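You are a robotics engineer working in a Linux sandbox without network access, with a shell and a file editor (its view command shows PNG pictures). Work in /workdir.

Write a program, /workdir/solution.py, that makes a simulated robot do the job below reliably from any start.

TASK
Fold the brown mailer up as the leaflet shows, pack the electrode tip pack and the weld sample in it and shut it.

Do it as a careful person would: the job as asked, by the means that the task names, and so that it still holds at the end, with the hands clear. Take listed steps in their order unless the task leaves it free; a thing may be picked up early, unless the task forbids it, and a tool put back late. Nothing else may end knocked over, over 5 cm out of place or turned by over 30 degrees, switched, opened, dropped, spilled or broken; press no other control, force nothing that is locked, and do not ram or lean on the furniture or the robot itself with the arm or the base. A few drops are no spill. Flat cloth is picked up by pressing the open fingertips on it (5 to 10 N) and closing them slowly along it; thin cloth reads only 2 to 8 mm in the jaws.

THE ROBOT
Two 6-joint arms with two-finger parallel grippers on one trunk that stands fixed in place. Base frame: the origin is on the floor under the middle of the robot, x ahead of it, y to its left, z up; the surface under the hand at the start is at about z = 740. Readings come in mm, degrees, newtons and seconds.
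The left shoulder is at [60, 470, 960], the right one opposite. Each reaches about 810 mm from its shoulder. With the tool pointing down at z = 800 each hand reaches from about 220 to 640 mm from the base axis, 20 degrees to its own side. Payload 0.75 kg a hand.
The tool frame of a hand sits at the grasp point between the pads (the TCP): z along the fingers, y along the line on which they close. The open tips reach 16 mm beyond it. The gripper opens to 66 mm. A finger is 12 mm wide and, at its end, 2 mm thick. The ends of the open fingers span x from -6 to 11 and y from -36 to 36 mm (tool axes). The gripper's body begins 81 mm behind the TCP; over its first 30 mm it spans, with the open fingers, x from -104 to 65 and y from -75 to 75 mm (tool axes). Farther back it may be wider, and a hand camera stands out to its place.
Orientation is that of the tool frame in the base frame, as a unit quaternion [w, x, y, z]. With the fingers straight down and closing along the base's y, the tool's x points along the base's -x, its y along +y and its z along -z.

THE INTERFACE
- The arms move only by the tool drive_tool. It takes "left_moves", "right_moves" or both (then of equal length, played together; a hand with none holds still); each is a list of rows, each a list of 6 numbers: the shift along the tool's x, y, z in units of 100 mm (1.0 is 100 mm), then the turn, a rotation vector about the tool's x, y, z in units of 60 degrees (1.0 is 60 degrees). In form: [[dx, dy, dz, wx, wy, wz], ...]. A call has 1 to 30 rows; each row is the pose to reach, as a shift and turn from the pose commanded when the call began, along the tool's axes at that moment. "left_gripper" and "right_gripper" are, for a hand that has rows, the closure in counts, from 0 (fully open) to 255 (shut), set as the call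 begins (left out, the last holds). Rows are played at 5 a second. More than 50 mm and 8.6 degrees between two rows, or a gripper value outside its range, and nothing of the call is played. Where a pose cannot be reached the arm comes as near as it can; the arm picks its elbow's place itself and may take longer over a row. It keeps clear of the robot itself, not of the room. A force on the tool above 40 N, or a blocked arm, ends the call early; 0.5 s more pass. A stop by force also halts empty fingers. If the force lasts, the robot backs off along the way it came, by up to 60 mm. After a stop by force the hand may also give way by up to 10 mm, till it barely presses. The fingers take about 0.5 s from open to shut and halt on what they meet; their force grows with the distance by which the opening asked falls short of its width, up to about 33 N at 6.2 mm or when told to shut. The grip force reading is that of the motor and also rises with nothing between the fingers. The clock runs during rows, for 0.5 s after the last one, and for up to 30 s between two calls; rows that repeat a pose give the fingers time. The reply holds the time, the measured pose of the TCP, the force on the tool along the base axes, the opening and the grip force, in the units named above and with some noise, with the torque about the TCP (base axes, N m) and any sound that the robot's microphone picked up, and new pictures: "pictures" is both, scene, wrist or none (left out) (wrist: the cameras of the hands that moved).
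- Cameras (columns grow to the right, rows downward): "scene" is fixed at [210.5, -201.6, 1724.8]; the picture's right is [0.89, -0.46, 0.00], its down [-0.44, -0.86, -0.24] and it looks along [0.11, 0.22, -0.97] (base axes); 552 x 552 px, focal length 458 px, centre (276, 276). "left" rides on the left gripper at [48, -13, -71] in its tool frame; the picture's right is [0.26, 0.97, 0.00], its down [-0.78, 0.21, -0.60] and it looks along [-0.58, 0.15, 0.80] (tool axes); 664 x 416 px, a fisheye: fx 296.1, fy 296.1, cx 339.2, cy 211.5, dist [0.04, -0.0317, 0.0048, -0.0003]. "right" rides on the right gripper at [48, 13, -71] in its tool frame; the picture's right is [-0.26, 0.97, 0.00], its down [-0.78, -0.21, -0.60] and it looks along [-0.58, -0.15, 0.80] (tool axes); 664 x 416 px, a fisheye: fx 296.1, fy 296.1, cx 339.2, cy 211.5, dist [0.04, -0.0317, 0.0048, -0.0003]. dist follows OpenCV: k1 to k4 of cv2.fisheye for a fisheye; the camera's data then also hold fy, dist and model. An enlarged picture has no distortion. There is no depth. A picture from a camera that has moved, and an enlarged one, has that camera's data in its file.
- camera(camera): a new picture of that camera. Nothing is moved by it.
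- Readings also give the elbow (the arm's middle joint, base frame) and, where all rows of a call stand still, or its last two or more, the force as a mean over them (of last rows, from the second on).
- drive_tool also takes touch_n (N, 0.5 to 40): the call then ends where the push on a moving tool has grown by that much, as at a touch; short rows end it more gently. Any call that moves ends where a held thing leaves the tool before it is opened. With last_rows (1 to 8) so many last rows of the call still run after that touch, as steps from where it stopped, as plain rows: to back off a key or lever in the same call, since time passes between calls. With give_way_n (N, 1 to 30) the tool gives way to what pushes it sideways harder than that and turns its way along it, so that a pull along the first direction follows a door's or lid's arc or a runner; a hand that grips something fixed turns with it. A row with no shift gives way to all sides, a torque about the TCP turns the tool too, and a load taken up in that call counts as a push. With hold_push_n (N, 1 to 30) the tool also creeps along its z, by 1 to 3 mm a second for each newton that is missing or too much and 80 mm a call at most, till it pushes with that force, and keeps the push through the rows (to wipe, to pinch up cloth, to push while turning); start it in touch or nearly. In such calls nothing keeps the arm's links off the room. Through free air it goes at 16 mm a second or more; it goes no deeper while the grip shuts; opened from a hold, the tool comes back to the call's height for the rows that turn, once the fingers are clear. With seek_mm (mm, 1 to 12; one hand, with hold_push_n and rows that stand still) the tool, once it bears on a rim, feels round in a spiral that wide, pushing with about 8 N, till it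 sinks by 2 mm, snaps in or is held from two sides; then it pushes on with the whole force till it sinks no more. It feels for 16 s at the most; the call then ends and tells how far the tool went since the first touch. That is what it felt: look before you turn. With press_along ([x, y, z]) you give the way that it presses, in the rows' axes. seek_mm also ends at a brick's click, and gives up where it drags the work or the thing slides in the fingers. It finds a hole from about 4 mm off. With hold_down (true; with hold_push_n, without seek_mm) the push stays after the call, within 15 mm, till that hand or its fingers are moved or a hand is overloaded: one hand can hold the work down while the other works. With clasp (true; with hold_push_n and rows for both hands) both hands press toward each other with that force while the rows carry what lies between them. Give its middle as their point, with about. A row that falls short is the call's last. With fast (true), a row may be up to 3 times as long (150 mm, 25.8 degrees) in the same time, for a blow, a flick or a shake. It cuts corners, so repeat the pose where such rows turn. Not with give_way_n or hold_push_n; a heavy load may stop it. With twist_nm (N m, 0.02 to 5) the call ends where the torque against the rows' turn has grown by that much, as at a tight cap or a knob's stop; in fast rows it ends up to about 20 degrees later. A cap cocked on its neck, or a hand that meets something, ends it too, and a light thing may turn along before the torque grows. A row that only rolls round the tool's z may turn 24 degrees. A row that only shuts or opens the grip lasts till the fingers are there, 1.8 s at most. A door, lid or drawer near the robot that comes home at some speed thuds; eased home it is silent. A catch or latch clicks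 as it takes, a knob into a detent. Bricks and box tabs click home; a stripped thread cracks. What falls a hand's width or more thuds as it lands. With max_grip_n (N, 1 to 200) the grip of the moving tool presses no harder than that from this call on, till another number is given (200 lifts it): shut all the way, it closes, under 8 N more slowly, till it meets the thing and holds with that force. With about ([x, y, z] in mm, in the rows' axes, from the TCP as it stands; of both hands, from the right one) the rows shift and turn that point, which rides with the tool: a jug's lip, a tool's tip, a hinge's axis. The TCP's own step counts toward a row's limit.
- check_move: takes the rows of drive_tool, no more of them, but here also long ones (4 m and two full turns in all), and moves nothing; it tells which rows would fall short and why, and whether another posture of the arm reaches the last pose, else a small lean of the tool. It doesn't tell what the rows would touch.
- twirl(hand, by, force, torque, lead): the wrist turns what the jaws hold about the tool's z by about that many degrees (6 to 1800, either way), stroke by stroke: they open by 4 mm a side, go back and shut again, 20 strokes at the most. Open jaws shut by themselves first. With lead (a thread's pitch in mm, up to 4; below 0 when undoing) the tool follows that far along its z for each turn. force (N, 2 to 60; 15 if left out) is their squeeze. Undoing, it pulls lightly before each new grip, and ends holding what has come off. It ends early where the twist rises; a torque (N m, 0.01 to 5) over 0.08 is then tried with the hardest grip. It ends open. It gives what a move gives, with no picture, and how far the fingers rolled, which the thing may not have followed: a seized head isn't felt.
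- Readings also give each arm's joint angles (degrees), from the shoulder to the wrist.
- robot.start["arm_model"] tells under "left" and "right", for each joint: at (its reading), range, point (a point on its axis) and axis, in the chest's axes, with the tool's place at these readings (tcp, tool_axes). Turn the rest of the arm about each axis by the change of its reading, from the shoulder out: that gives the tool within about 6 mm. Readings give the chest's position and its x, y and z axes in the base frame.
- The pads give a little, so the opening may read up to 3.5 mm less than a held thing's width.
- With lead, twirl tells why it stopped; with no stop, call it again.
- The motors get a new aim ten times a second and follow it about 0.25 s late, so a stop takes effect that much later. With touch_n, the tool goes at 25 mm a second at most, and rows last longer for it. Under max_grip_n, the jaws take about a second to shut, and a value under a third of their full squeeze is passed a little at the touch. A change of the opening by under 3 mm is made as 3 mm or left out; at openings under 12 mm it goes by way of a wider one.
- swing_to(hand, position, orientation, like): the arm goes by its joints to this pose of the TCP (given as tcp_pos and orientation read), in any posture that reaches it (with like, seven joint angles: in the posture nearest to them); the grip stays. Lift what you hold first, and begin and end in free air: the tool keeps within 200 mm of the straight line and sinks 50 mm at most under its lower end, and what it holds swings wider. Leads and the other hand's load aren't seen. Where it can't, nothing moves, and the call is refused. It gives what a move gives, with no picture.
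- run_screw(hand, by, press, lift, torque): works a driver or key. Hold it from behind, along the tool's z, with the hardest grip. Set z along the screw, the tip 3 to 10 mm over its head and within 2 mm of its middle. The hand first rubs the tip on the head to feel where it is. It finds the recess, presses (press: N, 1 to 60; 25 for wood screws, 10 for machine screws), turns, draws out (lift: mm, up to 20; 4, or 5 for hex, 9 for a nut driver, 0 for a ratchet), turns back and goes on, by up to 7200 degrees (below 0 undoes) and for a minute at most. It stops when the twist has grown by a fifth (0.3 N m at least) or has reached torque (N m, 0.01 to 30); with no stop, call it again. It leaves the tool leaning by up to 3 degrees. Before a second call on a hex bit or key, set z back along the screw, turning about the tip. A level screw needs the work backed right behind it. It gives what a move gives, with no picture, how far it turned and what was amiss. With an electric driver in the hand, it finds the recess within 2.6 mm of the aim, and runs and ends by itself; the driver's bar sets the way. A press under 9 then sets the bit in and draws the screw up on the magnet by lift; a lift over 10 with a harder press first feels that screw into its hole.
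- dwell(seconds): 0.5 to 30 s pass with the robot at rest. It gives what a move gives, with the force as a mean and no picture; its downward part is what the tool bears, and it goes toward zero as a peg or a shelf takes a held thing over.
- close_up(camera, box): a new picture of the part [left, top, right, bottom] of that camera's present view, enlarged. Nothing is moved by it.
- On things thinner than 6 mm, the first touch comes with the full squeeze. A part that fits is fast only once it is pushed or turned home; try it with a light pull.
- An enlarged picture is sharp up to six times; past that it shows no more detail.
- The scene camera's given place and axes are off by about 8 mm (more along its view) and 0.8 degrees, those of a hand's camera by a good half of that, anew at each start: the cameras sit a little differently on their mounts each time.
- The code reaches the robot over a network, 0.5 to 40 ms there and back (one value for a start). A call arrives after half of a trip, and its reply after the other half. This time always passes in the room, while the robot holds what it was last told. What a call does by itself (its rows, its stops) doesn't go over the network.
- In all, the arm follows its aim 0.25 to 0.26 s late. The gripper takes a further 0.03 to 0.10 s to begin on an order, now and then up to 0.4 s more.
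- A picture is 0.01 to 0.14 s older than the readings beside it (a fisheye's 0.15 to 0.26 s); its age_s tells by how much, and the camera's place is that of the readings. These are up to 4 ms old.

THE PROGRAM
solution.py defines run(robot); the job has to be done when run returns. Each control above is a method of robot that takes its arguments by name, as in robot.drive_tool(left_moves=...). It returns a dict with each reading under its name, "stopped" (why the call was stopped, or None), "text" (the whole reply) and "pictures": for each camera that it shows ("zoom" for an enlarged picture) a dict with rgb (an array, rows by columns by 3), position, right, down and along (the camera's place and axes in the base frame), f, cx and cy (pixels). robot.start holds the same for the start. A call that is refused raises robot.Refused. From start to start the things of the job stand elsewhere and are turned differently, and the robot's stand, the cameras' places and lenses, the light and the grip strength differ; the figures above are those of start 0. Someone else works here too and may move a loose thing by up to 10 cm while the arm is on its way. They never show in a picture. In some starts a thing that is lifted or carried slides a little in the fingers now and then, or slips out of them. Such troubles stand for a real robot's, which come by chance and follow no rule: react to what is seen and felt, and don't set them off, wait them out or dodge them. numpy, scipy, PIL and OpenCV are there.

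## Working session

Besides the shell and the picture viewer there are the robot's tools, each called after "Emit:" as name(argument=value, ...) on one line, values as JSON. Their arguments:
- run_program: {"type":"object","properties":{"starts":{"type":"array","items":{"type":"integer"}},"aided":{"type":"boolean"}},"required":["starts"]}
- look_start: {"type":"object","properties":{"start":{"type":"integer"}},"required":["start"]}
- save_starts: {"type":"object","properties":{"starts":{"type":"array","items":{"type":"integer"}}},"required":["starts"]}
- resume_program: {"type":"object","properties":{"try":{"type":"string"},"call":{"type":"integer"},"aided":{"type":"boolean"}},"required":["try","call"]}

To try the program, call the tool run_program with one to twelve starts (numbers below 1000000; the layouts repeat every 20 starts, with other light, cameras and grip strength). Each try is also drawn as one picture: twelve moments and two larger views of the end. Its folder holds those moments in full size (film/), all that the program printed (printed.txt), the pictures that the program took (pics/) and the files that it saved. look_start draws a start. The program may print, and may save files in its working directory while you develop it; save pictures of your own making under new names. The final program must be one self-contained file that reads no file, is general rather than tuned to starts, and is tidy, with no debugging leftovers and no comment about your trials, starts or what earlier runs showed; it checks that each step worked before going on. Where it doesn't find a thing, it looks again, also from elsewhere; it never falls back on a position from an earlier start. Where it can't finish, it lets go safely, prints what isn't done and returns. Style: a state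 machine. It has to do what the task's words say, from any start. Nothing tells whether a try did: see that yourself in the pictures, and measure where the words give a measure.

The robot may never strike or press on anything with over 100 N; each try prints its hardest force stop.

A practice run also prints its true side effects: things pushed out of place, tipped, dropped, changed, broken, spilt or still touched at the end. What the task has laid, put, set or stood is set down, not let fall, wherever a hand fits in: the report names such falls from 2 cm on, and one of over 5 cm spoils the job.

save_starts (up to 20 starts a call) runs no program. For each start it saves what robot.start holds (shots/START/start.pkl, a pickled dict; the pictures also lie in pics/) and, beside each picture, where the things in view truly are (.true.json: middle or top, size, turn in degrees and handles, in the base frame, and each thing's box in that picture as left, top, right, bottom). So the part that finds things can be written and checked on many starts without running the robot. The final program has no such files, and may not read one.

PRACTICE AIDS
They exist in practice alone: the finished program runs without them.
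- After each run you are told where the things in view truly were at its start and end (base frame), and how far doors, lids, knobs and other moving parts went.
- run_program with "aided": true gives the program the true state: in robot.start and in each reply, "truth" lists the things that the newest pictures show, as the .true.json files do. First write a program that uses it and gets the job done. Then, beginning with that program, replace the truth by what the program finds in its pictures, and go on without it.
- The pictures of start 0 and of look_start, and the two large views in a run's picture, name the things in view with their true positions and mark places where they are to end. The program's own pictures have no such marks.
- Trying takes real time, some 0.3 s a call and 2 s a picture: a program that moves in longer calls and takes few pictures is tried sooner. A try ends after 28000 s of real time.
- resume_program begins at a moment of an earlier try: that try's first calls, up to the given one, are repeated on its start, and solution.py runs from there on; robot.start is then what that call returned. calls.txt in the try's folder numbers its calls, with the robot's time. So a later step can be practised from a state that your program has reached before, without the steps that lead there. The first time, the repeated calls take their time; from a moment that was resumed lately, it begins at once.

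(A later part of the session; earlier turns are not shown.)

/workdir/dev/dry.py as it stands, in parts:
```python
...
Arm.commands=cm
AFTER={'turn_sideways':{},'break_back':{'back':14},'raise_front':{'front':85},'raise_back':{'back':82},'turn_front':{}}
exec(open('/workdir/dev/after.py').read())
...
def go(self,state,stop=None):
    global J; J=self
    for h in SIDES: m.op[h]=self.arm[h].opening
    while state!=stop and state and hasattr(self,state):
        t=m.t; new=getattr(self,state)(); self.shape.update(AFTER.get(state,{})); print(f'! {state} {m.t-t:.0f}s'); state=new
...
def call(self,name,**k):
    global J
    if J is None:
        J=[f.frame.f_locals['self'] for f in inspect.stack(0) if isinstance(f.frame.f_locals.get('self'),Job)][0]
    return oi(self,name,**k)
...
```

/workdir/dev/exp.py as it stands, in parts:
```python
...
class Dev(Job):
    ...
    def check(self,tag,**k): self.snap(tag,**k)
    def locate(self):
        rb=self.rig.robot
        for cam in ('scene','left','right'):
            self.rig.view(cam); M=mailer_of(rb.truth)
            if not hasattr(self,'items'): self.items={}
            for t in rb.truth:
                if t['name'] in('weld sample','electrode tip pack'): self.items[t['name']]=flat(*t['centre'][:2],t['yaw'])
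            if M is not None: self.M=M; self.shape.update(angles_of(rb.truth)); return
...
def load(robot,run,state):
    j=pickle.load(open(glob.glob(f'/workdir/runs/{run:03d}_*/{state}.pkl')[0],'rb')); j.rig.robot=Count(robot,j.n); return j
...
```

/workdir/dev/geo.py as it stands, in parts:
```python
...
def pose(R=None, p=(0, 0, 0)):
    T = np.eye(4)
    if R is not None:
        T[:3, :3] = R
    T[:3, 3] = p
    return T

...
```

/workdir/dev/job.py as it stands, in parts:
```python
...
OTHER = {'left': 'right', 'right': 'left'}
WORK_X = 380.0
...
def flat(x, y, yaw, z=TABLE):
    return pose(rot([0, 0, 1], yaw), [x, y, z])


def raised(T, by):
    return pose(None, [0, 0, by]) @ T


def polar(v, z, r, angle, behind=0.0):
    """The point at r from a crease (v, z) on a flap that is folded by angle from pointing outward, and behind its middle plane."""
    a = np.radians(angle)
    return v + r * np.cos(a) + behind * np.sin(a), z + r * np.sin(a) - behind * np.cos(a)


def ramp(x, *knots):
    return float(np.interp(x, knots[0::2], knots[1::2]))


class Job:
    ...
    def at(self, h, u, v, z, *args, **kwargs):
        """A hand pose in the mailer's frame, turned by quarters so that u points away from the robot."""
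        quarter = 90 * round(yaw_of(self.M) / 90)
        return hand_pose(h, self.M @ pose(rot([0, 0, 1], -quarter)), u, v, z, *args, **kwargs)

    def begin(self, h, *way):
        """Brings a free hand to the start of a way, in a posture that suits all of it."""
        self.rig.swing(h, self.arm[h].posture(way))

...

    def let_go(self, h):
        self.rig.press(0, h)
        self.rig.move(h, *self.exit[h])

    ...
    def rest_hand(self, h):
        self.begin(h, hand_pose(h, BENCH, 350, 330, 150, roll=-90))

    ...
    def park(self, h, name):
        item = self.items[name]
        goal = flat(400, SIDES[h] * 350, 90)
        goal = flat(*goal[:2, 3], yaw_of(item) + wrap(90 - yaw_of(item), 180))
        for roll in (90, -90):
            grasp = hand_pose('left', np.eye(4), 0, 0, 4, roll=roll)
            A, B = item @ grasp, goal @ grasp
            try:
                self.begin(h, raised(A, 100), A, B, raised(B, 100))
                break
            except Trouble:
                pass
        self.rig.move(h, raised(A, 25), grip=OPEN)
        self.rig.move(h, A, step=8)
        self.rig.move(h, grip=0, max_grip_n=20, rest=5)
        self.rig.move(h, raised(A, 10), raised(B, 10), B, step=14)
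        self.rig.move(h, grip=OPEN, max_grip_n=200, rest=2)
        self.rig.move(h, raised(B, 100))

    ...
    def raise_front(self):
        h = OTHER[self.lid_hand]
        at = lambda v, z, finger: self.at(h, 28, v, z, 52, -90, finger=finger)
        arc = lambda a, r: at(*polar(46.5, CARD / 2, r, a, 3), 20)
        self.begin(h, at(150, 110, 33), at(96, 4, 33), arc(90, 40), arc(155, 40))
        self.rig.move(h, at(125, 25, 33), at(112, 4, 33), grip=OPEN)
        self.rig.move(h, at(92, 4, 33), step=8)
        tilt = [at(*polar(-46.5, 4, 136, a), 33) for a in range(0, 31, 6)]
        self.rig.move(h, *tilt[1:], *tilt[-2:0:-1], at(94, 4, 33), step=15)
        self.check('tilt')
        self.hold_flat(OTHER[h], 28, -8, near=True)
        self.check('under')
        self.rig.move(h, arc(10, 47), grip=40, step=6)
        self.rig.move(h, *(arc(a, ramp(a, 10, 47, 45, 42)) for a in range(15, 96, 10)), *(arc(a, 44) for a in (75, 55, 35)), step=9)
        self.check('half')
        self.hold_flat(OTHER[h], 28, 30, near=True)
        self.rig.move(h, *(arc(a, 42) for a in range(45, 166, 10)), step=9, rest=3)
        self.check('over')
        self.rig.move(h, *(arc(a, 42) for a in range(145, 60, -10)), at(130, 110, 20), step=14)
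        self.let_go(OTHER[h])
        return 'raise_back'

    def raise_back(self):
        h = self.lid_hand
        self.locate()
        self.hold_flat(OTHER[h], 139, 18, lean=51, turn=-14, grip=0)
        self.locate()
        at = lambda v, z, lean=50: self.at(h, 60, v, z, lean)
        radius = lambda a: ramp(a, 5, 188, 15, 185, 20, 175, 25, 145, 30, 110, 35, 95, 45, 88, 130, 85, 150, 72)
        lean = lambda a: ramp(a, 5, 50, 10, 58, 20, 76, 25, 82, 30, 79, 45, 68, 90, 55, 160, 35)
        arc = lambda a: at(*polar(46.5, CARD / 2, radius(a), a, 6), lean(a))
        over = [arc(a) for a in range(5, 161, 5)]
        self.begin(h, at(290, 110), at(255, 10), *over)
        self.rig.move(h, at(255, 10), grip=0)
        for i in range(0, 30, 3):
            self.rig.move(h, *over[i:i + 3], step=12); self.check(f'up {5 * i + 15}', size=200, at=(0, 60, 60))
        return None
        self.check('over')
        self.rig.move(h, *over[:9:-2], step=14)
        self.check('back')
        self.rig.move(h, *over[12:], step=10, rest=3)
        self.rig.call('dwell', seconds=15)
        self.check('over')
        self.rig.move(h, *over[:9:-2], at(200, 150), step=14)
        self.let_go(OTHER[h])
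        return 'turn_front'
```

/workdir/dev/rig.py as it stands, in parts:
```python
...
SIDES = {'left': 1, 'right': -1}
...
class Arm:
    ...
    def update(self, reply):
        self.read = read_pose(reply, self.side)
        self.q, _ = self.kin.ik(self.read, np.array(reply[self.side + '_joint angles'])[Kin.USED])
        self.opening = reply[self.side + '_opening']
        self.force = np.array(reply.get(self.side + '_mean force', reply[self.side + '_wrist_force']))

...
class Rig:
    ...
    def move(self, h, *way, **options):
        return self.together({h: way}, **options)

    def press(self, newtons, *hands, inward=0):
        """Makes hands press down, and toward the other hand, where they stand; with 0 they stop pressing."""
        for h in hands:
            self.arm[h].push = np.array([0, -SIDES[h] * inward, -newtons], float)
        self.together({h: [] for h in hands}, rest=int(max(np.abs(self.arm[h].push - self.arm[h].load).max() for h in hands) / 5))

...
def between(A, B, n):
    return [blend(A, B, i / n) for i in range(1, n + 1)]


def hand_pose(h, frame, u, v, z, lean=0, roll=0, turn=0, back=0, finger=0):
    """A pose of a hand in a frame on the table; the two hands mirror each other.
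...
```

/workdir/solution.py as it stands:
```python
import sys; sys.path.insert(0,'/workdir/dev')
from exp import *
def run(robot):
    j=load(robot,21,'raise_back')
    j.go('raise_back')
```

Emit:
resume_program(try="021_start1", call=112, aided=true)

```text
start 1: the program ran to its end; ended at 179 s after 29 calls; force stops 0; side effects: lab mailer right side is still touched; lab mailer right roll is still touched; picture: runs/026_start1/film.png
truly, at the start (base frame, mm): brown mailer middle [335.0, -42.0, 741.0], turned -93.0 degrees; electrode tip pack middle [312.0, -290.0, 748.0], turned -22.0 degrees; brown mailer inside top [339.0, -42.0, 743.0], turned -93.0 degrees; weld sample middle [484.0, 195.0, 748.0], turned 118.0 degrees; brown mailer right back ear middle [404.0, -145.0, 741.0], turned to 0.0 degrees (shut 90.0, open 0.0); brown mailer right inner wall middle [327.0, -218.0, 741.0], turned to -0.0 degrees (shut 90.0, open 0.0); brown mailer right wall top middle [328.0, -187.0, 741.0], turned to -0.0 degrees (shut 90.0, open 0.0); brown mailer right lid wing middle [480.0, -142.0, 741.0], turned to 0.0 degrees (shut 90.0, open 0.0); brown mailer right outer wall middle [330.0, -154.0, 741.0], turned to -0.0 degrees (shut 90.0, open 0.0); brown mailer back wall middle [411.0, -45.0, 741.0], turned to -0.0 degrees (shut 90.0, open 0.0); brown mailer lid middle [484.0, -49.0, 741.0], turned to -0.0 degrees (shut 90.0, open 0.0); brown mailer right front ear middle [257.0, -138.0, 741.0], turned to -0.0 degrees (shut 90.0, open 0.0); brown mailer tuck flap middle [554.0, -52.0, 741.0], turned to -0.0 degrees (shut 90.0, open 0.0); brown mailer left front ear middle [266.0, 61.0, 741.0], turned to -0.0 degrees (shut 90.0,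 open 0.0); brown mailer left outer wall middle [340.0, 71.0, 741.0], turned to -0.0 degrees (shut 90.0, open 0.0); brown mailer left wall top middle [342.0, 103.0, 741.0], turned to -0.0 degrees (shut 90.0, open 0.0)
truly, at the end (base frame, mm): brown mailer middle [368.0, -79.0, 742.0], turned -3.0 degrees; electrode tip pack middle [402.0, -347.0, 748.0], turned -90.0 degrees; brown mailer inside top [368.0, -75.0, 743.0], turned -3.0 degrees; weld sample middle [399.0, 348.0, 748.0], turned 90.0 degrees; brown mailer right wall top middle [512.0, -86.0, 741.0], turned to 0.4 degrees (shut 90.0, open 0.0); brown mailer right outer wall middle [480.0, -85.0, 741.0], turned to -0.1 degrees (shut 90.0, open 0.0); brown mailer right inner wall middle [544.0, -88.0, 742.0], turned to 0.2 degrees (shut 90.0, open 0.0); brown mailer right front ear middle [464.0, -140.0, 767.0], turned to -7.2 degrees (shut 90.0, open 0.0); brown mailer right back ear middle [472.0, -10.0, 745.0], turned to 0.6 degrees (shut 90.0, open 0.0); brown mailer front wall middle [365.0, -133.0, 769.0], turned to 74.2 degrees (shut 90.0, open 0.0); brown mailer back wall middle [372.0, -3.0, 745.0], turned to 6.1 degrees (shut 90.0, open 0.0); brown mailer right lid wing middle [468.0, 65.0, 753.0], turned to 0.4 degrees (shut 90.0, open 0.0); brown mailer lid middle [376.0, 70.0, 753.0], turned to 0.6 degrees (shut 90.0, open 0.0); brown mailer left front ear middle [265.0, -130.0, 767.0], turned to -7.2 degrees (shut 90.0, open 0.0); brown mailer left back ear middle [272.0, 0.0, 745.0], turned to 0.4 degrees (shut 90.0, open 0.0); brown mailer left outer wall middle [255.0, -73.0, 742.0], turned to 0.3 degrees (shut 90.0, open 0.0)
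truly, parts that move: brown mailer right back ear turns from 90 (shut) to 0 (open) degrees: 0 at the start, 0 to 0.6 on the way, 0.6 at the end; brown mailer right inner wall turns from 90 (shut) to 0 (open) degrees: -0 at the start, -0 to 0.2 on the way, 0.2 at the end; brown mailer right wall top turns from 90 (shut) to 0 (open) degrees: -0 at the start, -0 to 0.4 on the way, 0.4 at the end; brown mailer right lid wing turns from 90 (shut) to 0 (open) degrees: 0 at the start, 0 to 0.4 on the way, 0.4 at the end; brown mailer right outer wall turns from 90 (shut) to 0 (open) degrees: -0 at the start, -0.1 to 0.1 on the way, -0.1 at the end; brown mailer back wall turns from 90 (shut) to 0 (open) degrees: -0 at the start, -0 to 11.3 on the way, 6.1 at the end; brown mailer lid turns from 90 (shut) to 0 (open) degrees: -0 at the start, -0.4 to 3.9 on the way, 0.6 at the end; brown mailer right front ear turns from 90 (shut) to 0 (open) degrees: -0 at the start, -7.2 to -0 on the way, -7.2 at the end
[122 167s] up 15 [370.0, -62.0, 742.0] -5 t0 back=11 fearR=-7 front=75 lid=4
[124 169s] up 30 [369.0, -65.0, 742.0] -4 t0 back=4 fearR=-7 front=74
[126 171s] up 45 [368.0, -79.0, 742.0] -3 t0 back=6 fearR=-7 front=74
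[128 172s] up 60 [368.0, -79.0, 742.0] -3 t0 back=6 fearR=-7 front=74
[130 173s] up 75 [368.0, -79.0, 742.0] -3 t0 back=6 fearR=-7 front=74
[132 174s] up 90 [368.0, -79.0, 742.0] -3 t0 back=6 fearR=-7 front=74
[134 176s] up 105 [368.0, -79.0, 742.0] -3 t0 back=6 fearR=-7 front=74
[136 177s] up 120 [368.0, -79.0, 742.0] -3 t0 back=6 fearL=-7 fearR=-7 front=74
[138 178s] up 135 [368.0, -79.0, 742.0] -3 t0 back=6 fearL=-7 fearR=-7 front=74
[140 179s] up 150 [368.0, -79.0, 742.0] -3 t0 back=6 fearL=-7 fearR=-7 front=74
[141 179s] after raise_back [368.0, -79.0, 742.0] -3 t0 back=6 fearL=-7 fearR=-7 front=74
SAVED None call 141
```

View /workdir/view/a.png

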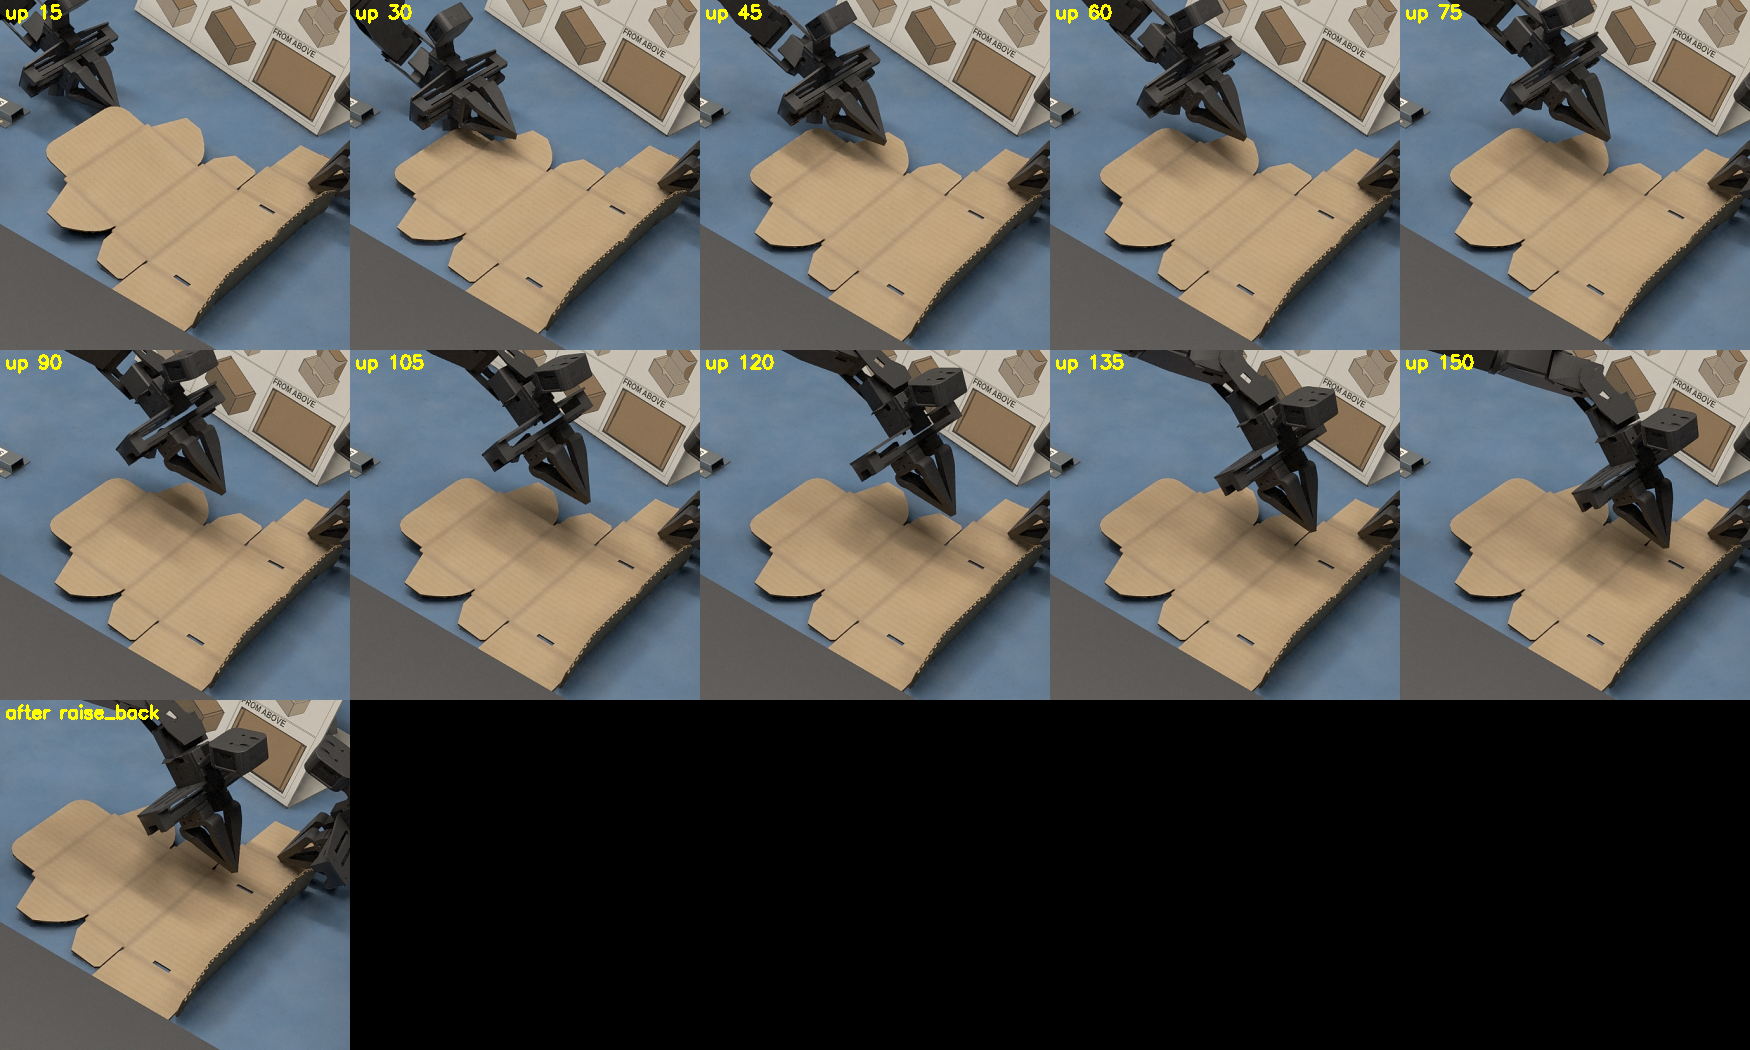

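```bash
cd /workdir; python3 - <<'E'
p='dev/job.py'; s=open(p).read()
a=s.index("        for i in range(0, 30, 3):"); b=s.index("        self.check('over')\n        self.rig.move(h, *over[:9:-2], step=14)")
s=s[:a]+"        self.rig.move(h, *over, step=12, rest=3)\n"+s[b:]
s=s.replace("at = lambda v, z, lean=50: self.at(h, 60, v, z, lean)","at = lambda v, z, lean=50: self.at(h, ramp(v, 110, 55, 170, 32), v, z, lean)")
s=s.replace("ramp(a, 5, 188, 15, 185, 20, 175, 25, 145,","ramp(a, 5, 184, 15, 178, 20, 168, 25, 142,")
open(p,'w').write(s)
E
cd dev; python3 dry.py 1 | tail -4
```

```text
! raise_back 53s
raise_back/hold_flat r: cam-table=13
raise_back l: cam-table=7
raise_back/let_go r: cam-table=13
```

Emit:
resume_program(try="021_start1", call=112, aided=true)

```text
start 1: the program ran to its end; ended at 210 s after 20 calls; force stops 0; side effects: none; picture: runs/027_start1/film.png
truly, at the start (base frame, mm): brown mailer middle [335.0, -42.0, 741.0], turned -93.0 degrees; electrode tip pack middle [312.0, -290.0, 748.0], turned -22.0 degrees; brown mailer inside top [339.0, -42.0, 743.0], turned -93.0 degrees; weld sample middle [484.0, 195.0, 748.0], turned 118.0 degrees; brown mailer right back ear middle [404.0, -145.0, 741.0], turned to 0.0 degrees (shut 90.0, open 0.0); brown mailer right inner wall middle [327.0, -218.0, 741.0], turned to -0.0 degrees (shut 90.0, open 0.0); brown mailer right wall top middle [328.0, -187.0, 741.0], turned to -0.0 degrees (shut 90.0, open 0.0); brown mailer right lid wing middle [480.0, -142.0, 741.0], turned to 0.0 degrees (shut 90.0, open 0.0); brown mailer right outer wall middle [330.0, -154.0, 741.0], turned to -0.0 degrees (shut 90.0, open 0.0); brown mailer back wall middle [411.0, -45.0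, 741.0], turned to -0.0 degrees (shut 90.0, open 0.0); brown mailer lid middle [484.0, -49.0, 741.0], turned to -0.0 degrees (shut 90.0, open 0.0); brown mailer right front ear middle [257.0, -138.0, 741.0], turned to -0.0 degrees (shut 90.0, open 0.0); brown mailer tuck flap middle [554.0, -52.0, 741.0], turned to -0.0 degrees (shut 90.0, open 0.0); brown mailer left front ear middle [266.0, 61.0, 741.0], turned to -0.0 degrees (shut 90.0, open 0.0); brown mailer left outer wall middle [340.0, 71.0, 741.0], turned to -0.0 degrees (shut 90.0, open 0.0); brown mailer left wall top middle [342.0, 103.0, 741.0], turned to -0.0 degrees (shut 90.0, open 0.0)
truly, at the end (base frame, mm): brown mailer middle [367.0, -85.0, 742.0], turned 0.0 degrees; electrode tip pack middle [402.0, -347.0, 748.0], turned -90.0 degrees; brown mailer inside top [367.0, -81.0, 743.0], turned 0.0 degrees; weld sample middle [399.0, 348.0, 748.0], turned 90.0 degrees; brown mailer right front ear middle [466.0, -141.0, 767.0], turned to -7.2 degrees (shut 90.0, open 0.0); brown mailer right wall top middle [511.0, -85.0, 742.0], turned to 0.3 degrees (shut 90.0, open 0.0); brown mailer right inner wall middle [543.0, -85.0, 742.0], turned to 0.2 degrees (shut 90.0, open 0.0); brown mailer right outer wall middle [479.0, -85.0, 742.0], turned to -0.1 degrees (shut 90.0, open 0.0); brown mailer tuck flap middle [367.0, -25.0, 914.0], turned to 1.0 degrees (shut 90.0, open 0.0); brown mailer right lid wing middle [459.0, -29.0, 844.0], turned to -1.0 degrees (shut 90.0, open 0.0); brown mailer front wall middle [367.0, -139.0, 769.0], turned to 74.4 degrees (shut 90.0, open 0.0); brown mailer lid middle [367.0, -30.0, 844.0], turned to 0.9 degrees (shut 90.0, open 0.0); brown mailer right back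 ear middle [467.0, -35.0, 769.0], turned to -3.7 degrees (shut 90.0, open 0.0); brown mailer back wall middle [367.0, -36.0, 771.0], turned to 84.7 degrees (shut 90.0, open 0.0); brown mailer left lid wing middle [274.0, -30.0, 844.0], turned to 0.1 degrees (shut 90.0, open 0.0); brown mailer left back ear middle [267.0, -35.0, 769.0], turned to -3.7 degrees (shut 90.0, open 0.0)
truly, parts that move: brown mailer right back ear turns from 90 (shut) to 0 (open) degrees: 0 at the start, -16.1 to 1.4 on the way, -3.7 at the end; brown mailer right inner wall turns from 90 (shut) to 0 (open) degrees: -0 at the start, -0 to 0.3 on the way, 0.2 at the end; brown mailer right wall top turns from 90 (shut) to 0 (open) degrees: -0 at the start, -0 to 0.9 on the way, 0.3 at the end; brown mailer right lid wing turns from 90 (shut) to 0 (open) degrees: 0 at the start, -1.1 to 0.4 on the way, -1 at the end; brown mailer right outer wall turns from 90 (shut) to 0 (open) degrees: -0 at the start, -0.3 to 0.1 on the way, -0.1 at the end; brown mailer back wall turns from 90 (shut) to 0 (open) degrees: -0 at the start, -0 to 143.6 on the way, 84.7 at the end; brown mailer lid turns from 90 (shut) to 0 (open) degrees: -0 at the start, -0 to 5.3 on the way, 0.9 at the end; brown mailer right front ear turns from 90 (shut) to 0 (open) degrees: -0 at the start, -7.2 to -0 on the way, -7.2 at the end
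[123 175s] over [367.0, -79.0, 741.0] -2 t0 back=142 bearL=-11 bearR=-11 fearR=-7 front=74 lid=3
[125 180s] back [367.0, -79.0, 742.0] -2 t0 back=73 fearR=-7 front=74
[128 200s] over [367.0, -85.0, 741.0] 0 t0 back=144 bearL=-16 bearR=-16 fearR=-7 front=74 lid=2
[132 210s] after raise_back [367.0, -85.0, 742.0] 0 t0 back=85 bearL=-4 bearR=-4 fearR=-7 front=74
SAVED turn_front call 132
```

```bash
cd /workdir; python3 - <<'E'
p='dev/job.py'; s=open(p).read()
a=s.index("        self.check('over')\n        self.rig.move(h, *over[:9:-2], step=14)"); b=s.index("        self.rig.call('dwell', seconds=15)")
s=s[:a]+s[b:]
s=s.replace("range(45, 166, 10)), step=9, rest=3)\n","range(45, 166, 10)), step=9, rest=3)\n        self.rig.call('dwell', seconds=15)\n")
s=s.replace("flat(400, SIDES[h] * 350, 90)","flat(400, SIDES[h] * 385, 90)")
s=s.replace('''    def let_go(self, h):
        self.rig.press(0, h)
''','''    def hold_front(self, h):
        """Pinches the front wall from above, which keeps it upright, and presses the mailer on the table."""
        at = lambda v, z: self.at(h, -46.5, v, z, 35)
        self.exit[h] = [at(40, 75), at(110, 130)]
        self.begin(h, at(110, 130), at(36, 36))
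        self.rig.move(h, at(40, 75), grip=40)
        self.rig.move(h, at(36, 36), step=12)
        self.rig.move(h, grip=0, rest=4)
        self.rig.press(8, h)

    def let_go(self, h):
        self.rig.press(0, h)
        if self.arm[h].pinching:
            self.rig.move(h, grip=30, rest=2)
''')
s+='''
    def turn_front(self):
        h = OTHER[self.lid_hand]
        self.locate()
        goal = flat(WORK_X, 0, -90)
        grasp = hand_pose(h, pose(rot([0, 0, 1], 90)), -46.5, 35, 36)
        way = [T @ grasp for T in (self.M, *between(self.M, goal, 8))]
        self.begin(h, raised(way[0], 90), *way, raised(way[-1], 90))
        self.rig.move(h, raised(way[0], 35), grip=44)
        self.rig.move(h, way[0], step=12)
        self.rig.move(h, grip=0, rest=4)
        self.rig.move(h, *way[1:], step=12, turn=4, rest=2)
        self.rig.move(h, grip=36, rest=2)
        self.rig.move(h, raised(way[-1], 90))
        self.M = goal
        self.rest_hand(h)
        return 'fold_ears'

    def fold_ear(self, h, s, seconds=10):
        """Sweeps the front (s = 1) or back (s = -1) ear round its crease and holds it far beyond square."""
        def at(e, z=14, out=0):
            v, across = polar(79.9, -46.5, 31 + out, e, ramp(e, 0, 5, 90, 7, 160, 2))
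            return self.at(h, s * across, v, z, 52, turn=s * ramp(e, 0, 22, 70, 0, 150, -20))
        sweep = [at(e) for e in range(-30, 166, 15)]
        self.begin(h, at(-30, 90, 60), *sweep)
        self.rig.move(h, at(-30, 20, 25), grip=0)
        self.rig.move(h, *sweep, step=8, rest=2)
        self.rig.call('dwell', seconds=seconds)
        self.check('over')
        self.rig.move(h, *sweep[:6:-1], at(60, 30, 50), at(60, 90, 70), step=12)
        self.check('ear')

    def fold_ears(self):
        times = [2, 5, 10, 20]
        for h in SIDES:
            self.locate()
            self.hold_front(OTHER[h])
            self.locate()
            for s in (1, -1):
                self.fold_ear(h, s, times.pop(0))
            self.let_go(OTHER[h])
        return 'roll_sides'
'''
open(p,'w').write(s)
p='dev/rig.py'; s=open(p).read()
s=s.replace("        self.force = np.array(","        self.pinching = reply[self.side + '_grip_force'] > 8 and self.opening > 0.8\n        self.force = np.array(")
open(p,'w').write(s)
p='dev/dry.py'; s=open(p).read()
s=s.replace("'turn_front':{}}","'turn_front':{'back':88,'front':88},'fold_ears':{n:90 for n in ('fearL','fearR','bearL','bearR')}}")
open(p,'w').write(s)
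E
cat > solution.py <<'E'
import sys; sys.path.insert(0,'/workdir/dev')
from exp import *
def run(robot):
    j=load(robot,27,'turn_front')
    j.go('turn_front')
E
cd dev; python3 dry.py 1 | tail -14; grep -h "grip_force\|grip force" /workdir/runs/01*/printed.txt | head -3
```

```text
! turn_front 16s ! fold_ears 119s
fold_ears/fold_ear l: rail-plate=2 rail-wingL=1 rail-bearL=5 rail-lid=6 ~finger-wingL=6 finger-wingL=1 rail-fearL=4 finger-lid=4
fold_ears/hold_front l: ~finger-wingL=8
fold_ears/fold_ear r: rail-plate=2 rail-wingR=1 rail-bearR=5 rail-lid=6 ~finger-wingR=6 finger-wingR=1 rail-fearR=4 finger-lid=4
```

```bash
cd /workdir; ls dev old runs | head -100; wc -l dev/*.py; cat dev/geo.py dev/model.py
```

```text
dev:
__pycache__
after.py
cal1.pkl
dry.py
exp.py
geo.py
job.py
maps.py
model.py
plate.py
probe.py
reach.py
rig.py
sil.py
vis0.py

old:
__pycache__
an1.py
an2.py
an3.py
an4.py
an5.py
an6.py
dry.py
exp.py
geo.py
maps.py
model.py
raw.py
rig.py
sil.py
vis0.py

runs:
002_start8
003_start1
004_start7
005_start7
006_start1
007_start1
008_start1
009_start1
010_start1
011_start1
012_start1
013_start1
014_start1
015_start1
016_start1
017_start1
018_start1
019_start1
020_start1
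021_start1
022_start1
023_start1
024_start1
025_start1
026_start1
027_start1
    1 dev/after.py
  110 dev/dry.py
   82 dev/exp.py
   84 dev/geo.py
  272 dev/job.py
   15 dev/maps.py
   66 dev/model.py
    7 dev/plate.py
   14 dev/probe.py
   11 dev/reach.py
  198 dev/rig.py
   11 dev/sil.py
   53 dev/vis0.py
  924 total
import numpy as np
from scipy.spatial.transform import Rotation as Rot

def unit(v):
    v = np.asarray(v, float)
    return v / np.linalg.norm(v)

def rot(axis, deg):
    x, y, z = unit(axis)
    K = np.array([[0, -z, y], [z, 0, -x], [-y, x, 0]])
    a = np.radians(deg)
    return np.eye(3) + np.sin(a) * K + (1 - np.cos(a)) * K @ K

def pose(R=None, p=(0, 0, 0)):
    T = np.eye(4)
    if R is not None:
        T[:3, :3] = R
    T[:3, 3] = p
    return T

def inv(T):
    return pose(T[:3, :3].T, -T[:3, :3].T @ T[:3, 3])

def apply(T, P):
    return np.asarray(P, float) @ T[:3, :3].T + T[:3, 3]

def turn_about(point, axis, deg):
    R = rot(axis, deg)
    return pose(R, np.asarray(point, float) - R @ point)

def rotvec(R):
    return Rot.from_matrix(R).as_rotvec(degrees=True)

def from_rotvec(v):
    return Rot.from_rotvec(v, degrees=True).as_matrix()

def blend(A, B, s):
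    return pose(A[:3, :3] @ from_rotvec(s * rotvec(A[:3, :3].T @ B[:3, :3])), A[:3, 3] + s * (B[:3, 3] - A[:3, 3]))

def gap(A, B):
    return np.linalg.norm(A[:3, 3] - B[:3, 3]), np.linalg.norm(rotvec(A[:3, :3].T @ B[:3, :3]))

def aim(z, y):
    z = unit(z)
    y = unit(np.asarray(y, float) - z * np.dot(y, z))
    return np.column_stack([np.cross(y, z), y, z])

def read_pose(r, side):
    return pose(Rot.from_quat(r[side + '_orientation'], scalar_first=True).as_matrix(), r[side + '_tcp_pos'])

class Kin:
    USED = [0, 1, 3, 4, 5, 6]
    def __init__(self, start, side):
        m = start['arm_model'][side]
        chest = pose(np.array(start['chest axes']).T, start['chest position'])
        self.at = np.array(m['at'])[self.USED]
        self.range = np.array(m['range'])[self.USED]
        self.point = apply(chest, np.array(m['point'])[self.USED])
        self.axis = np.array([unit(a) for a in np.array(m['axis'])[self.USED]]) @ chest[:3, :3].T
        self.home = chest @ pose(Rot.from_matrix(np.array(m['tool_axes']).T).as_matrix(), m['tcp'])
    def fk(self, q, full=False):
        T = np.eye(4)
        pts, axs = [], []
        for p, a, d in zip(self.point, self.axis, np.asarray(q) - self.at):
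            pts.append(T[:3, :3] @ p + T[:3, 3])
            axs.append(T[:3, :3] @ a)
            T = T @ turn_about(p, a, d)
        T = T @ self.home
        return (T, np.array(pts), np.array(axs)) if full else T
    def jac(self, q):
        T, pts, axs = self.fk(q, True)
        return T, np.vstack([np.radians(np.cross(axs, T[:3, 3] - pts)).T, axs.T])
    def ik(self, T, q):
        q = np.array(q, float)
        W = np.array([1, 1, 1, 3, 3, 3.])
        for _ in range(60):
            C, J = self.jac(q)
            e = np.r_[T[:3, 3] - C[:3, 3], rotvec(T[:3, :3] @ C[:3, :3].T)] * W
            if np.linalg.norm(e) < 0.02:
                break
            J = J * W[:, None]
            d = np.linalg.solve(J.T @ J + 1e-3 * np.eye(6), J.T @ e)
            q = np.clip(q + d * min(1, 20 / np.abs(d).max()), self.range[:, 0], self.range[:, 1])
        return q, np.linalg.norm(e)
from geo import *

CARD = 2.6
def _sym(half):
    return half + [(-x, y) for x, y in reversed(half) if x]
def _symy(half):
    return half + [(x, -y) for x, y in reversed(half)]
_EAR = [(80, 49.6), (118.6, 49.6), (122.6, 53.6), (122.6, 86.6), (97.6, 101.4), (80, 102.8)]
_WING = [(72, 107), (80.5, 108), (88.5, 111), (97, 116.3), (105, 123.6), (113, 133.4), (121.2, 145), (121.2, 170.2), (72, 187.2)]
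# name: (parent, point on the crease, crease axis, outline in the flat blank)
PANELS = {
    'base': (None, (0, 0), (1, 0), _sym([(83.2, -46.5), (83.2, 46.5)])),
    'front': ('base', (0, -46.5), (-1, 0), _sym([(0, -93.3), (5.5, -94.8), (9.5, -98.8), (11, -104.3), (80.6, -104.3), (80.6, -46.5)])),
    'back': ('base', (0, 46.5), (1, 0), _sym([(80.6, 46.5), (80.6, 104.7)])),
    'lid': ('back', (0, 104.5), (1, 0), _sym([(73, 104.5), (73, 194.3)])),
    'tuck': ('lid', (0, 194.1), (1, 0), _sym([(67.8, 194.1), (67.8, 223.5), (66.2, 232), (61.5, 239), (54.2, 243.6), (45.8, 245.2)])),
}
for _tag, _s in (('R', 1), ('L', -1)):
    _m = lambda pts: [(_s * x, y) for x, y in pts]
    PANELS.update({
        'fear' + _tag: ('front', (_s * 79.9, 0), (0, -_s), _m([(x, -y) for x, y in _EAR])),
        'bear' + _tag: ('back', (_s * 79.9, 0), (0, -_s), _m(_EAR)),
        'wing' + _tag: ('lid', (_s * 72, 0), (0, -_s), _m(_WING)),
        'outer' + _tag: ('base', (_s * 83.2, 0), (0, -_s), _m(_symy([(83.2, 46.6), (89, 47.9), (142.2, 47.9)]))),
        'top' + _tag: ('outer' + _tag, (_s * 141.3, 0), (0, -_s), _m(_symy([(141.3, 43.9), (148.1, 43.6)]))),
        'inner' + _tag: ('top' + _tag, (_s * 148.1, 0), (0, -_s), _m(_symy([(148.1, 43.6), (204.6, 40.8), (204.6, 9.6), (207.6, 8)]))),
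    })

def panel_frames(angles):
    frames = {}
    for name, (parent, at, axis, _) in PANELS.items():
        frames[name] = np.eye(4) if parent is None else frames[parent] @ turn_about((*at, CARD / 2), (*axis, 0), angles.get(name, 0))
    return frames

class View:
    def __init__(self, pic):
        self.rgb = pic['rgb']
        self.T = pose(Rot.from_matrix(np.array([pic['right'], pic['down'], pic['along']]).T).as_matrix(), pic['position'])
        self.f = np.array([pic['f'], pic.get('fy', pic['f'])])
        self.c = np.array([pic['cx'], pic['cy']]) - 0.5
        self.k = pic.get('dist') if pic.get('model') == 'fisheye' else None
        self.radial = pic.get('dist') if self.k is None else None
    def pixels(self, Q):
        if self.k is None:
            return Q[..., :2] / np.maximum(Q[..., 2:], 1e-3) * self.f + self.c
        r = np.hypot(Q[..., 0], Q[..., 1]) + 1e-9
        t = np.minimum(np.arctan2(r, Q[..., 2]), 1.6)
        k, t2 = self.k, t * t
        return Q[..., :2] * (t * (1 + t2 * (k[0] + t2 * (k[1] + t2 * (k[2] + t2 * k[3])))) / r)[..., None] * self.f + self.c
    def project(self, P, T=None):
        return self.pixels(apply(inv(self.T if T is None else T), P))
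    def rays(self, uv):
        m = (np.asarray(uv, float) - self.c) / self.f
        if self.k is None:
            d = np.concatenate([m, np.ones_like(m[..., :1])], -1)
        else:
            rd = np.linalg.norm(m, axis=-1) + 1e-9
            t, k = rd.copy(), self.k
            for _ in range(8):
                t2 = t * t
                t = rd / (1 + t2 * (k[0] + t2 * (k[1] + t2 * (k[2] + t2 * k[3]))))
            d = np.concatenate([m * (np.sin(t) / rd)[..., None], np.cos(t)[..., None]], -1)
        return d @ self.T[:3, :3].T
    def on_plane(self, uv, z):
        d = self.rays(uv)
        return self.T[:3, 3] + d * ((z - self.T[2, 3]) / d[..., 2])[..., None]
```

```bash
cd /workdir; cat dev/rig.py
```

```text
from model import *

# ---------------------------------------------------------------- arms

SIDES = {'left': 1, 'right': -1}
TIP = 16.0
OPEN = 66.0
TABLE = 740.0


class Trouble(Exception):
    """A step did not do what it should."""


class Arm:
    """One arm: its calibrated kinematics and the command that its soft joints follow."""

    STIFFNESS = np.array([2.5, 4.6, 4.2, 0.7, 2.0, 0.3])
    SAG = np.array([0, 1.2, 0.42, 0, 0.1, 0])
    PLAY = np.array([0.2, 1.12, 0.6, 0.35, 0.28, 0.35])
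    REVERSAL = np.array([0.06, 0.1, 0.1, 0.3, 0.3, 0.3])
    WRISTS = [(q4, q5, q6) for q4, q5 in ((0, 60), (90, 40), (-90, 40), (0, -40), (90, -40), (-90, -40))
              for q6 in (-130, 0, 130)]

    def __init__(self, start, side):
        self.side, self.kin = side, Kin(start, side)
        self.offset = np.zeros(6)
        self.mount = np.eye(4)
        self.sag, self.play = self.SAG.copy(), self.PLAY.copy()
        self.push = np.zeros(3)
        self.update(start)
        self.resume()

    def update(self, reply):
        self.read = read_pose(reply, self.side)
        self.q, _ = self.kin.ik(self.read, np.array(reply[self.side + '_joint angles'])[Kin.USED])
        self.opening = reply[self.side + '_opening']
        self.pinching = reply[self.side + '_grip_force'] > 8 and self.opening > 0.8
        self.force = np.array(reply.get(self.side + '_mean force', reply[self.side + '_wrist_force']))

    def resume(self):
        """Takes the measured pose for the commanded one, as the robot does after a stop."""
        self.cmd, self.goal_q = self.read, self.q.copy()
        self.drift, self.load = np.zeros(6), np.zeros(3)

    @property
    def T(self):
        return self.kin.fk(self.q + self.offset)

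    @property
    def goal(self):
        return self.kin.fk(self.goal_q + self.offset)

    def solve(self, T, seed):
        q, err = self.kin.ik(T, seed + self.offset)
        return q - self.offset, err

    def track(self, poses, q):
        """The joint goals for poses that follow each other closely, or None if the arm cannot keep to them."""
        out = []
        for T in poses:
            new, err = self.solve(T, q)
            if err > 1 or np.abs(new - q).max() > 30:
                return None
            out.append(q := new)
        return out

    def posture(self, way):
        """The posture at the start of a way from which all of it stays clear of joint limits and of the straight wrist."""
        poses = [T for A, B in zip(way, way[1:]) for T in between(A, B, count(A, B, 40, 8))]
        tried, ranked = [], []
        for wrist in self.WRISTS:
            q, err = self.solve(way[0], np.r_[50, 30, 90, wrist])
            if err > 0.5 or any(np.abs(q - other).max() < 5 for other in tried):
                continue
            tried.append(q)
            rest = self.track(poses, q)
            if rest is not None:
                Q = np.array([q] + rest)
                room = min((Q - self.kin.range[:, 0]).min(), (self.kin.range[:, 1] - Q).min(), np.abs(Q[:, 4]).min() - 9)
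                if room > 2:
                    ranked.append((np.abs(q - self.goal_q)[3:].max() / 40 + 3 * (q[4] < 0) - min(room, 14), q))
        if not ranked:
            raise Trouble(f'the {self.side} hand cannot follow the way from {way[0][:3, 3].round()}')
        return min(ranked, key=lambda entry: entry[0])[1]

    def commands(self, goals):
        """The poses to command so that sagging, sticky joints reach these goals and press with the wanted push."""
        out, last = [], self.q
        for q in goals:
            self.drift = np.clip(self.drift + (q - last) / self.REVERSAL, -1, 1)
            self.load = self.load + np.clip(self.push - self.load, -5, 5)
            wind = np.degrees(self.kin.jac(q)[1][:3]).T @ self.load / 1000 / self.STIFFNESS
            out.append(self.kin.fk(q - self.sag + self.play * self.drift + wind))
            last = q
        return out


class Rig:
    """The robot's controls, in terms of true poses of its hands."""

    def __init__(self, robot):
        self.robot = robot
        self.arm = {h: Arm(robot.start, h) for h in SIDES}
        self.heard = []

    def call(self, name, **args):
        try:
            reply = getattr(self.robot, name)(**args)
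        except self.robot.Refused as refusal:
            raise Trouble(f'{name} was refused: {refusal}') from None
        if 'left_tcp_pos' in reply:
            for arm in self.arm.values():
                arm.update(reply)
        self.heard += [line for line in reply['text'].split('\n') if 'sound' in line]
        return reply

    def swing(self, h, q):
        """Takes a free hand to a posture by its joints."""
        arm = self.arm[h]
        aim_q = q - arm.sag
        T = arm.kin.fk(aim_q)
        reply = self.call('swing_to', hand=h, position=T[:3, 3].tolist(), like=np.insert(aim_q, 2, 0).tolist(),
                          orientation=Rot.from_matrix(T[:3, :3]).as_quat(scalar_first=True).tolist())
        arm.resume()
        if reply['stopped']:
            raise Trouble(f'the {h} arm was stopped: {reply["stopped"]}')
        arm.cmd, arm.goal_q = T, q

    def play(self, goals, grip=None, pictures='none', **options):
        """Plays the joint goals of one or both hands, one a row."""
        rows = max(map(len, goals.values()))
        for i in range(0, rows, 30):
            for h, qs in goals.items():
                arm = self.arm[h]
                poses = arm.commands(qs[i:i + 30])
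                steps = [inv(arm.cmd) @ T for T in poses]
                options[h + '_moves'] = [np.r_[D[:3, 3] / 100, rotvec(D[:3, :3]) / 60].tolist() for D in steps]
                if grip is not None:
                    options[h + '_gripper'] = int(np.clip(round(255 * (1 - grip / OPEN)), 0, 255))
                arm.cmd, arm.goal_q = poses[-1], qs[i:i + 30][-1]
            reply = self.call('drive_tool', pictures=pictures if i + 30 >= rows else 'none', **options)
            if reply['stopped'] or 'out of reach' in reply['text']:
                for h in goals:
                    self.arm[h].resume()
                told = [line for line in reply['text'].split('\n') if 'stopped' in line or 'reach' in line]
                raise Trouble('a move was cut short: ' + ' '.join(told))
        return reply

    def together(self, ways, step=22.0, turn=5.0, rest=0, **options):
        """Takes hands along straight lines through their poses; step and turn are the most per row, rest adds rows that stand still."""
        legs = {h: list(zip([self.arm[h].goal, *way], way)) for h, way in ways.items()}
        counts = np.max([[count(A, B, step, turn) for A, B in pairs] for pairs in legs.values()], axis=0)
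        goals = {}
        for h, pairs in legs.items():
            arm = self.arm[h]
            qs = arm.track([T for (A, B), n in zip(pairs, counts) for T in between(A, B, n)], arm.goal_q)
            if qs is None:
                raise Trouble(f'the {h} hand cannot reach {ways[h][-1][:3, 3].round()}')
            qs = qs or [arm.goal_q]
            goals[h] = qs + qs[-1:] * rest
        return self.play(goals, **options)

    def move(self, h, *way, **options):
        return self.together({h: way}, **options)

    def press(self, newtons, *hands, inward=0):
        """Makes hands press down, and toward the other hand, where they stand; with 0 they stop pressing."""
        for h in hands:
            self.arm[h].push = np.array([0, -SIDES[h] * inward, -newtons], float)
        self.together({h: [] for h in hands}, rest=int(max(np.abs(self.arm[h].push - self.arm[h].load).max() for h in hands) / 5))

    def view(self, camera, box=None):
        if box is None:
            return View(self.call('camera', camera=camera)['pictures'][camera])
        return View(self.call('close_up', camera=camera, box=[int(b) for b in box])['pictures']['zoom'])


def count(A, B, step, turn):
    return max(1, int(np.ceil(max(np.array(gap(A, B)) / [step, turn]) - 1e-3)))


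def between(A, B, n):
    return [blend(A, B, i / n) for i in range(1, n + 1)]


def hand_pose(h, frame, u, v, z, lean=0, roll=0, turn=0, back=0, finger=0):
    """A pose of a hand in a frame on the table; the two hands mirror each other.

    The middle between the fingertips is u ahead, v to the hand's own side and z up. The hand leans outward by lean and
    toward the robot by back, and turn swings it about the upright. At roll 0 its camera is outside and it closes along u.
    With finger, the point that far outward along the closing line is placed instead of the middle.
    """
    k = SIDES[h]
    R = (rot([0, 0, 1], k * turn) @ rot([0, 1, 0], -back) @ rot([1, 0, 0], -k * lean)
         @ aim([0, 0, -1], [k, 0, 0]) @ rot([0, 0, 1], k * roll))
    outward = R[:, 1] * np.sign(k * R[1, 1] - R[2, 1])
    return frame @ pose(R, np.array([u, k * v, z]) - TIP * R[:, 2] - finger * outward)
```

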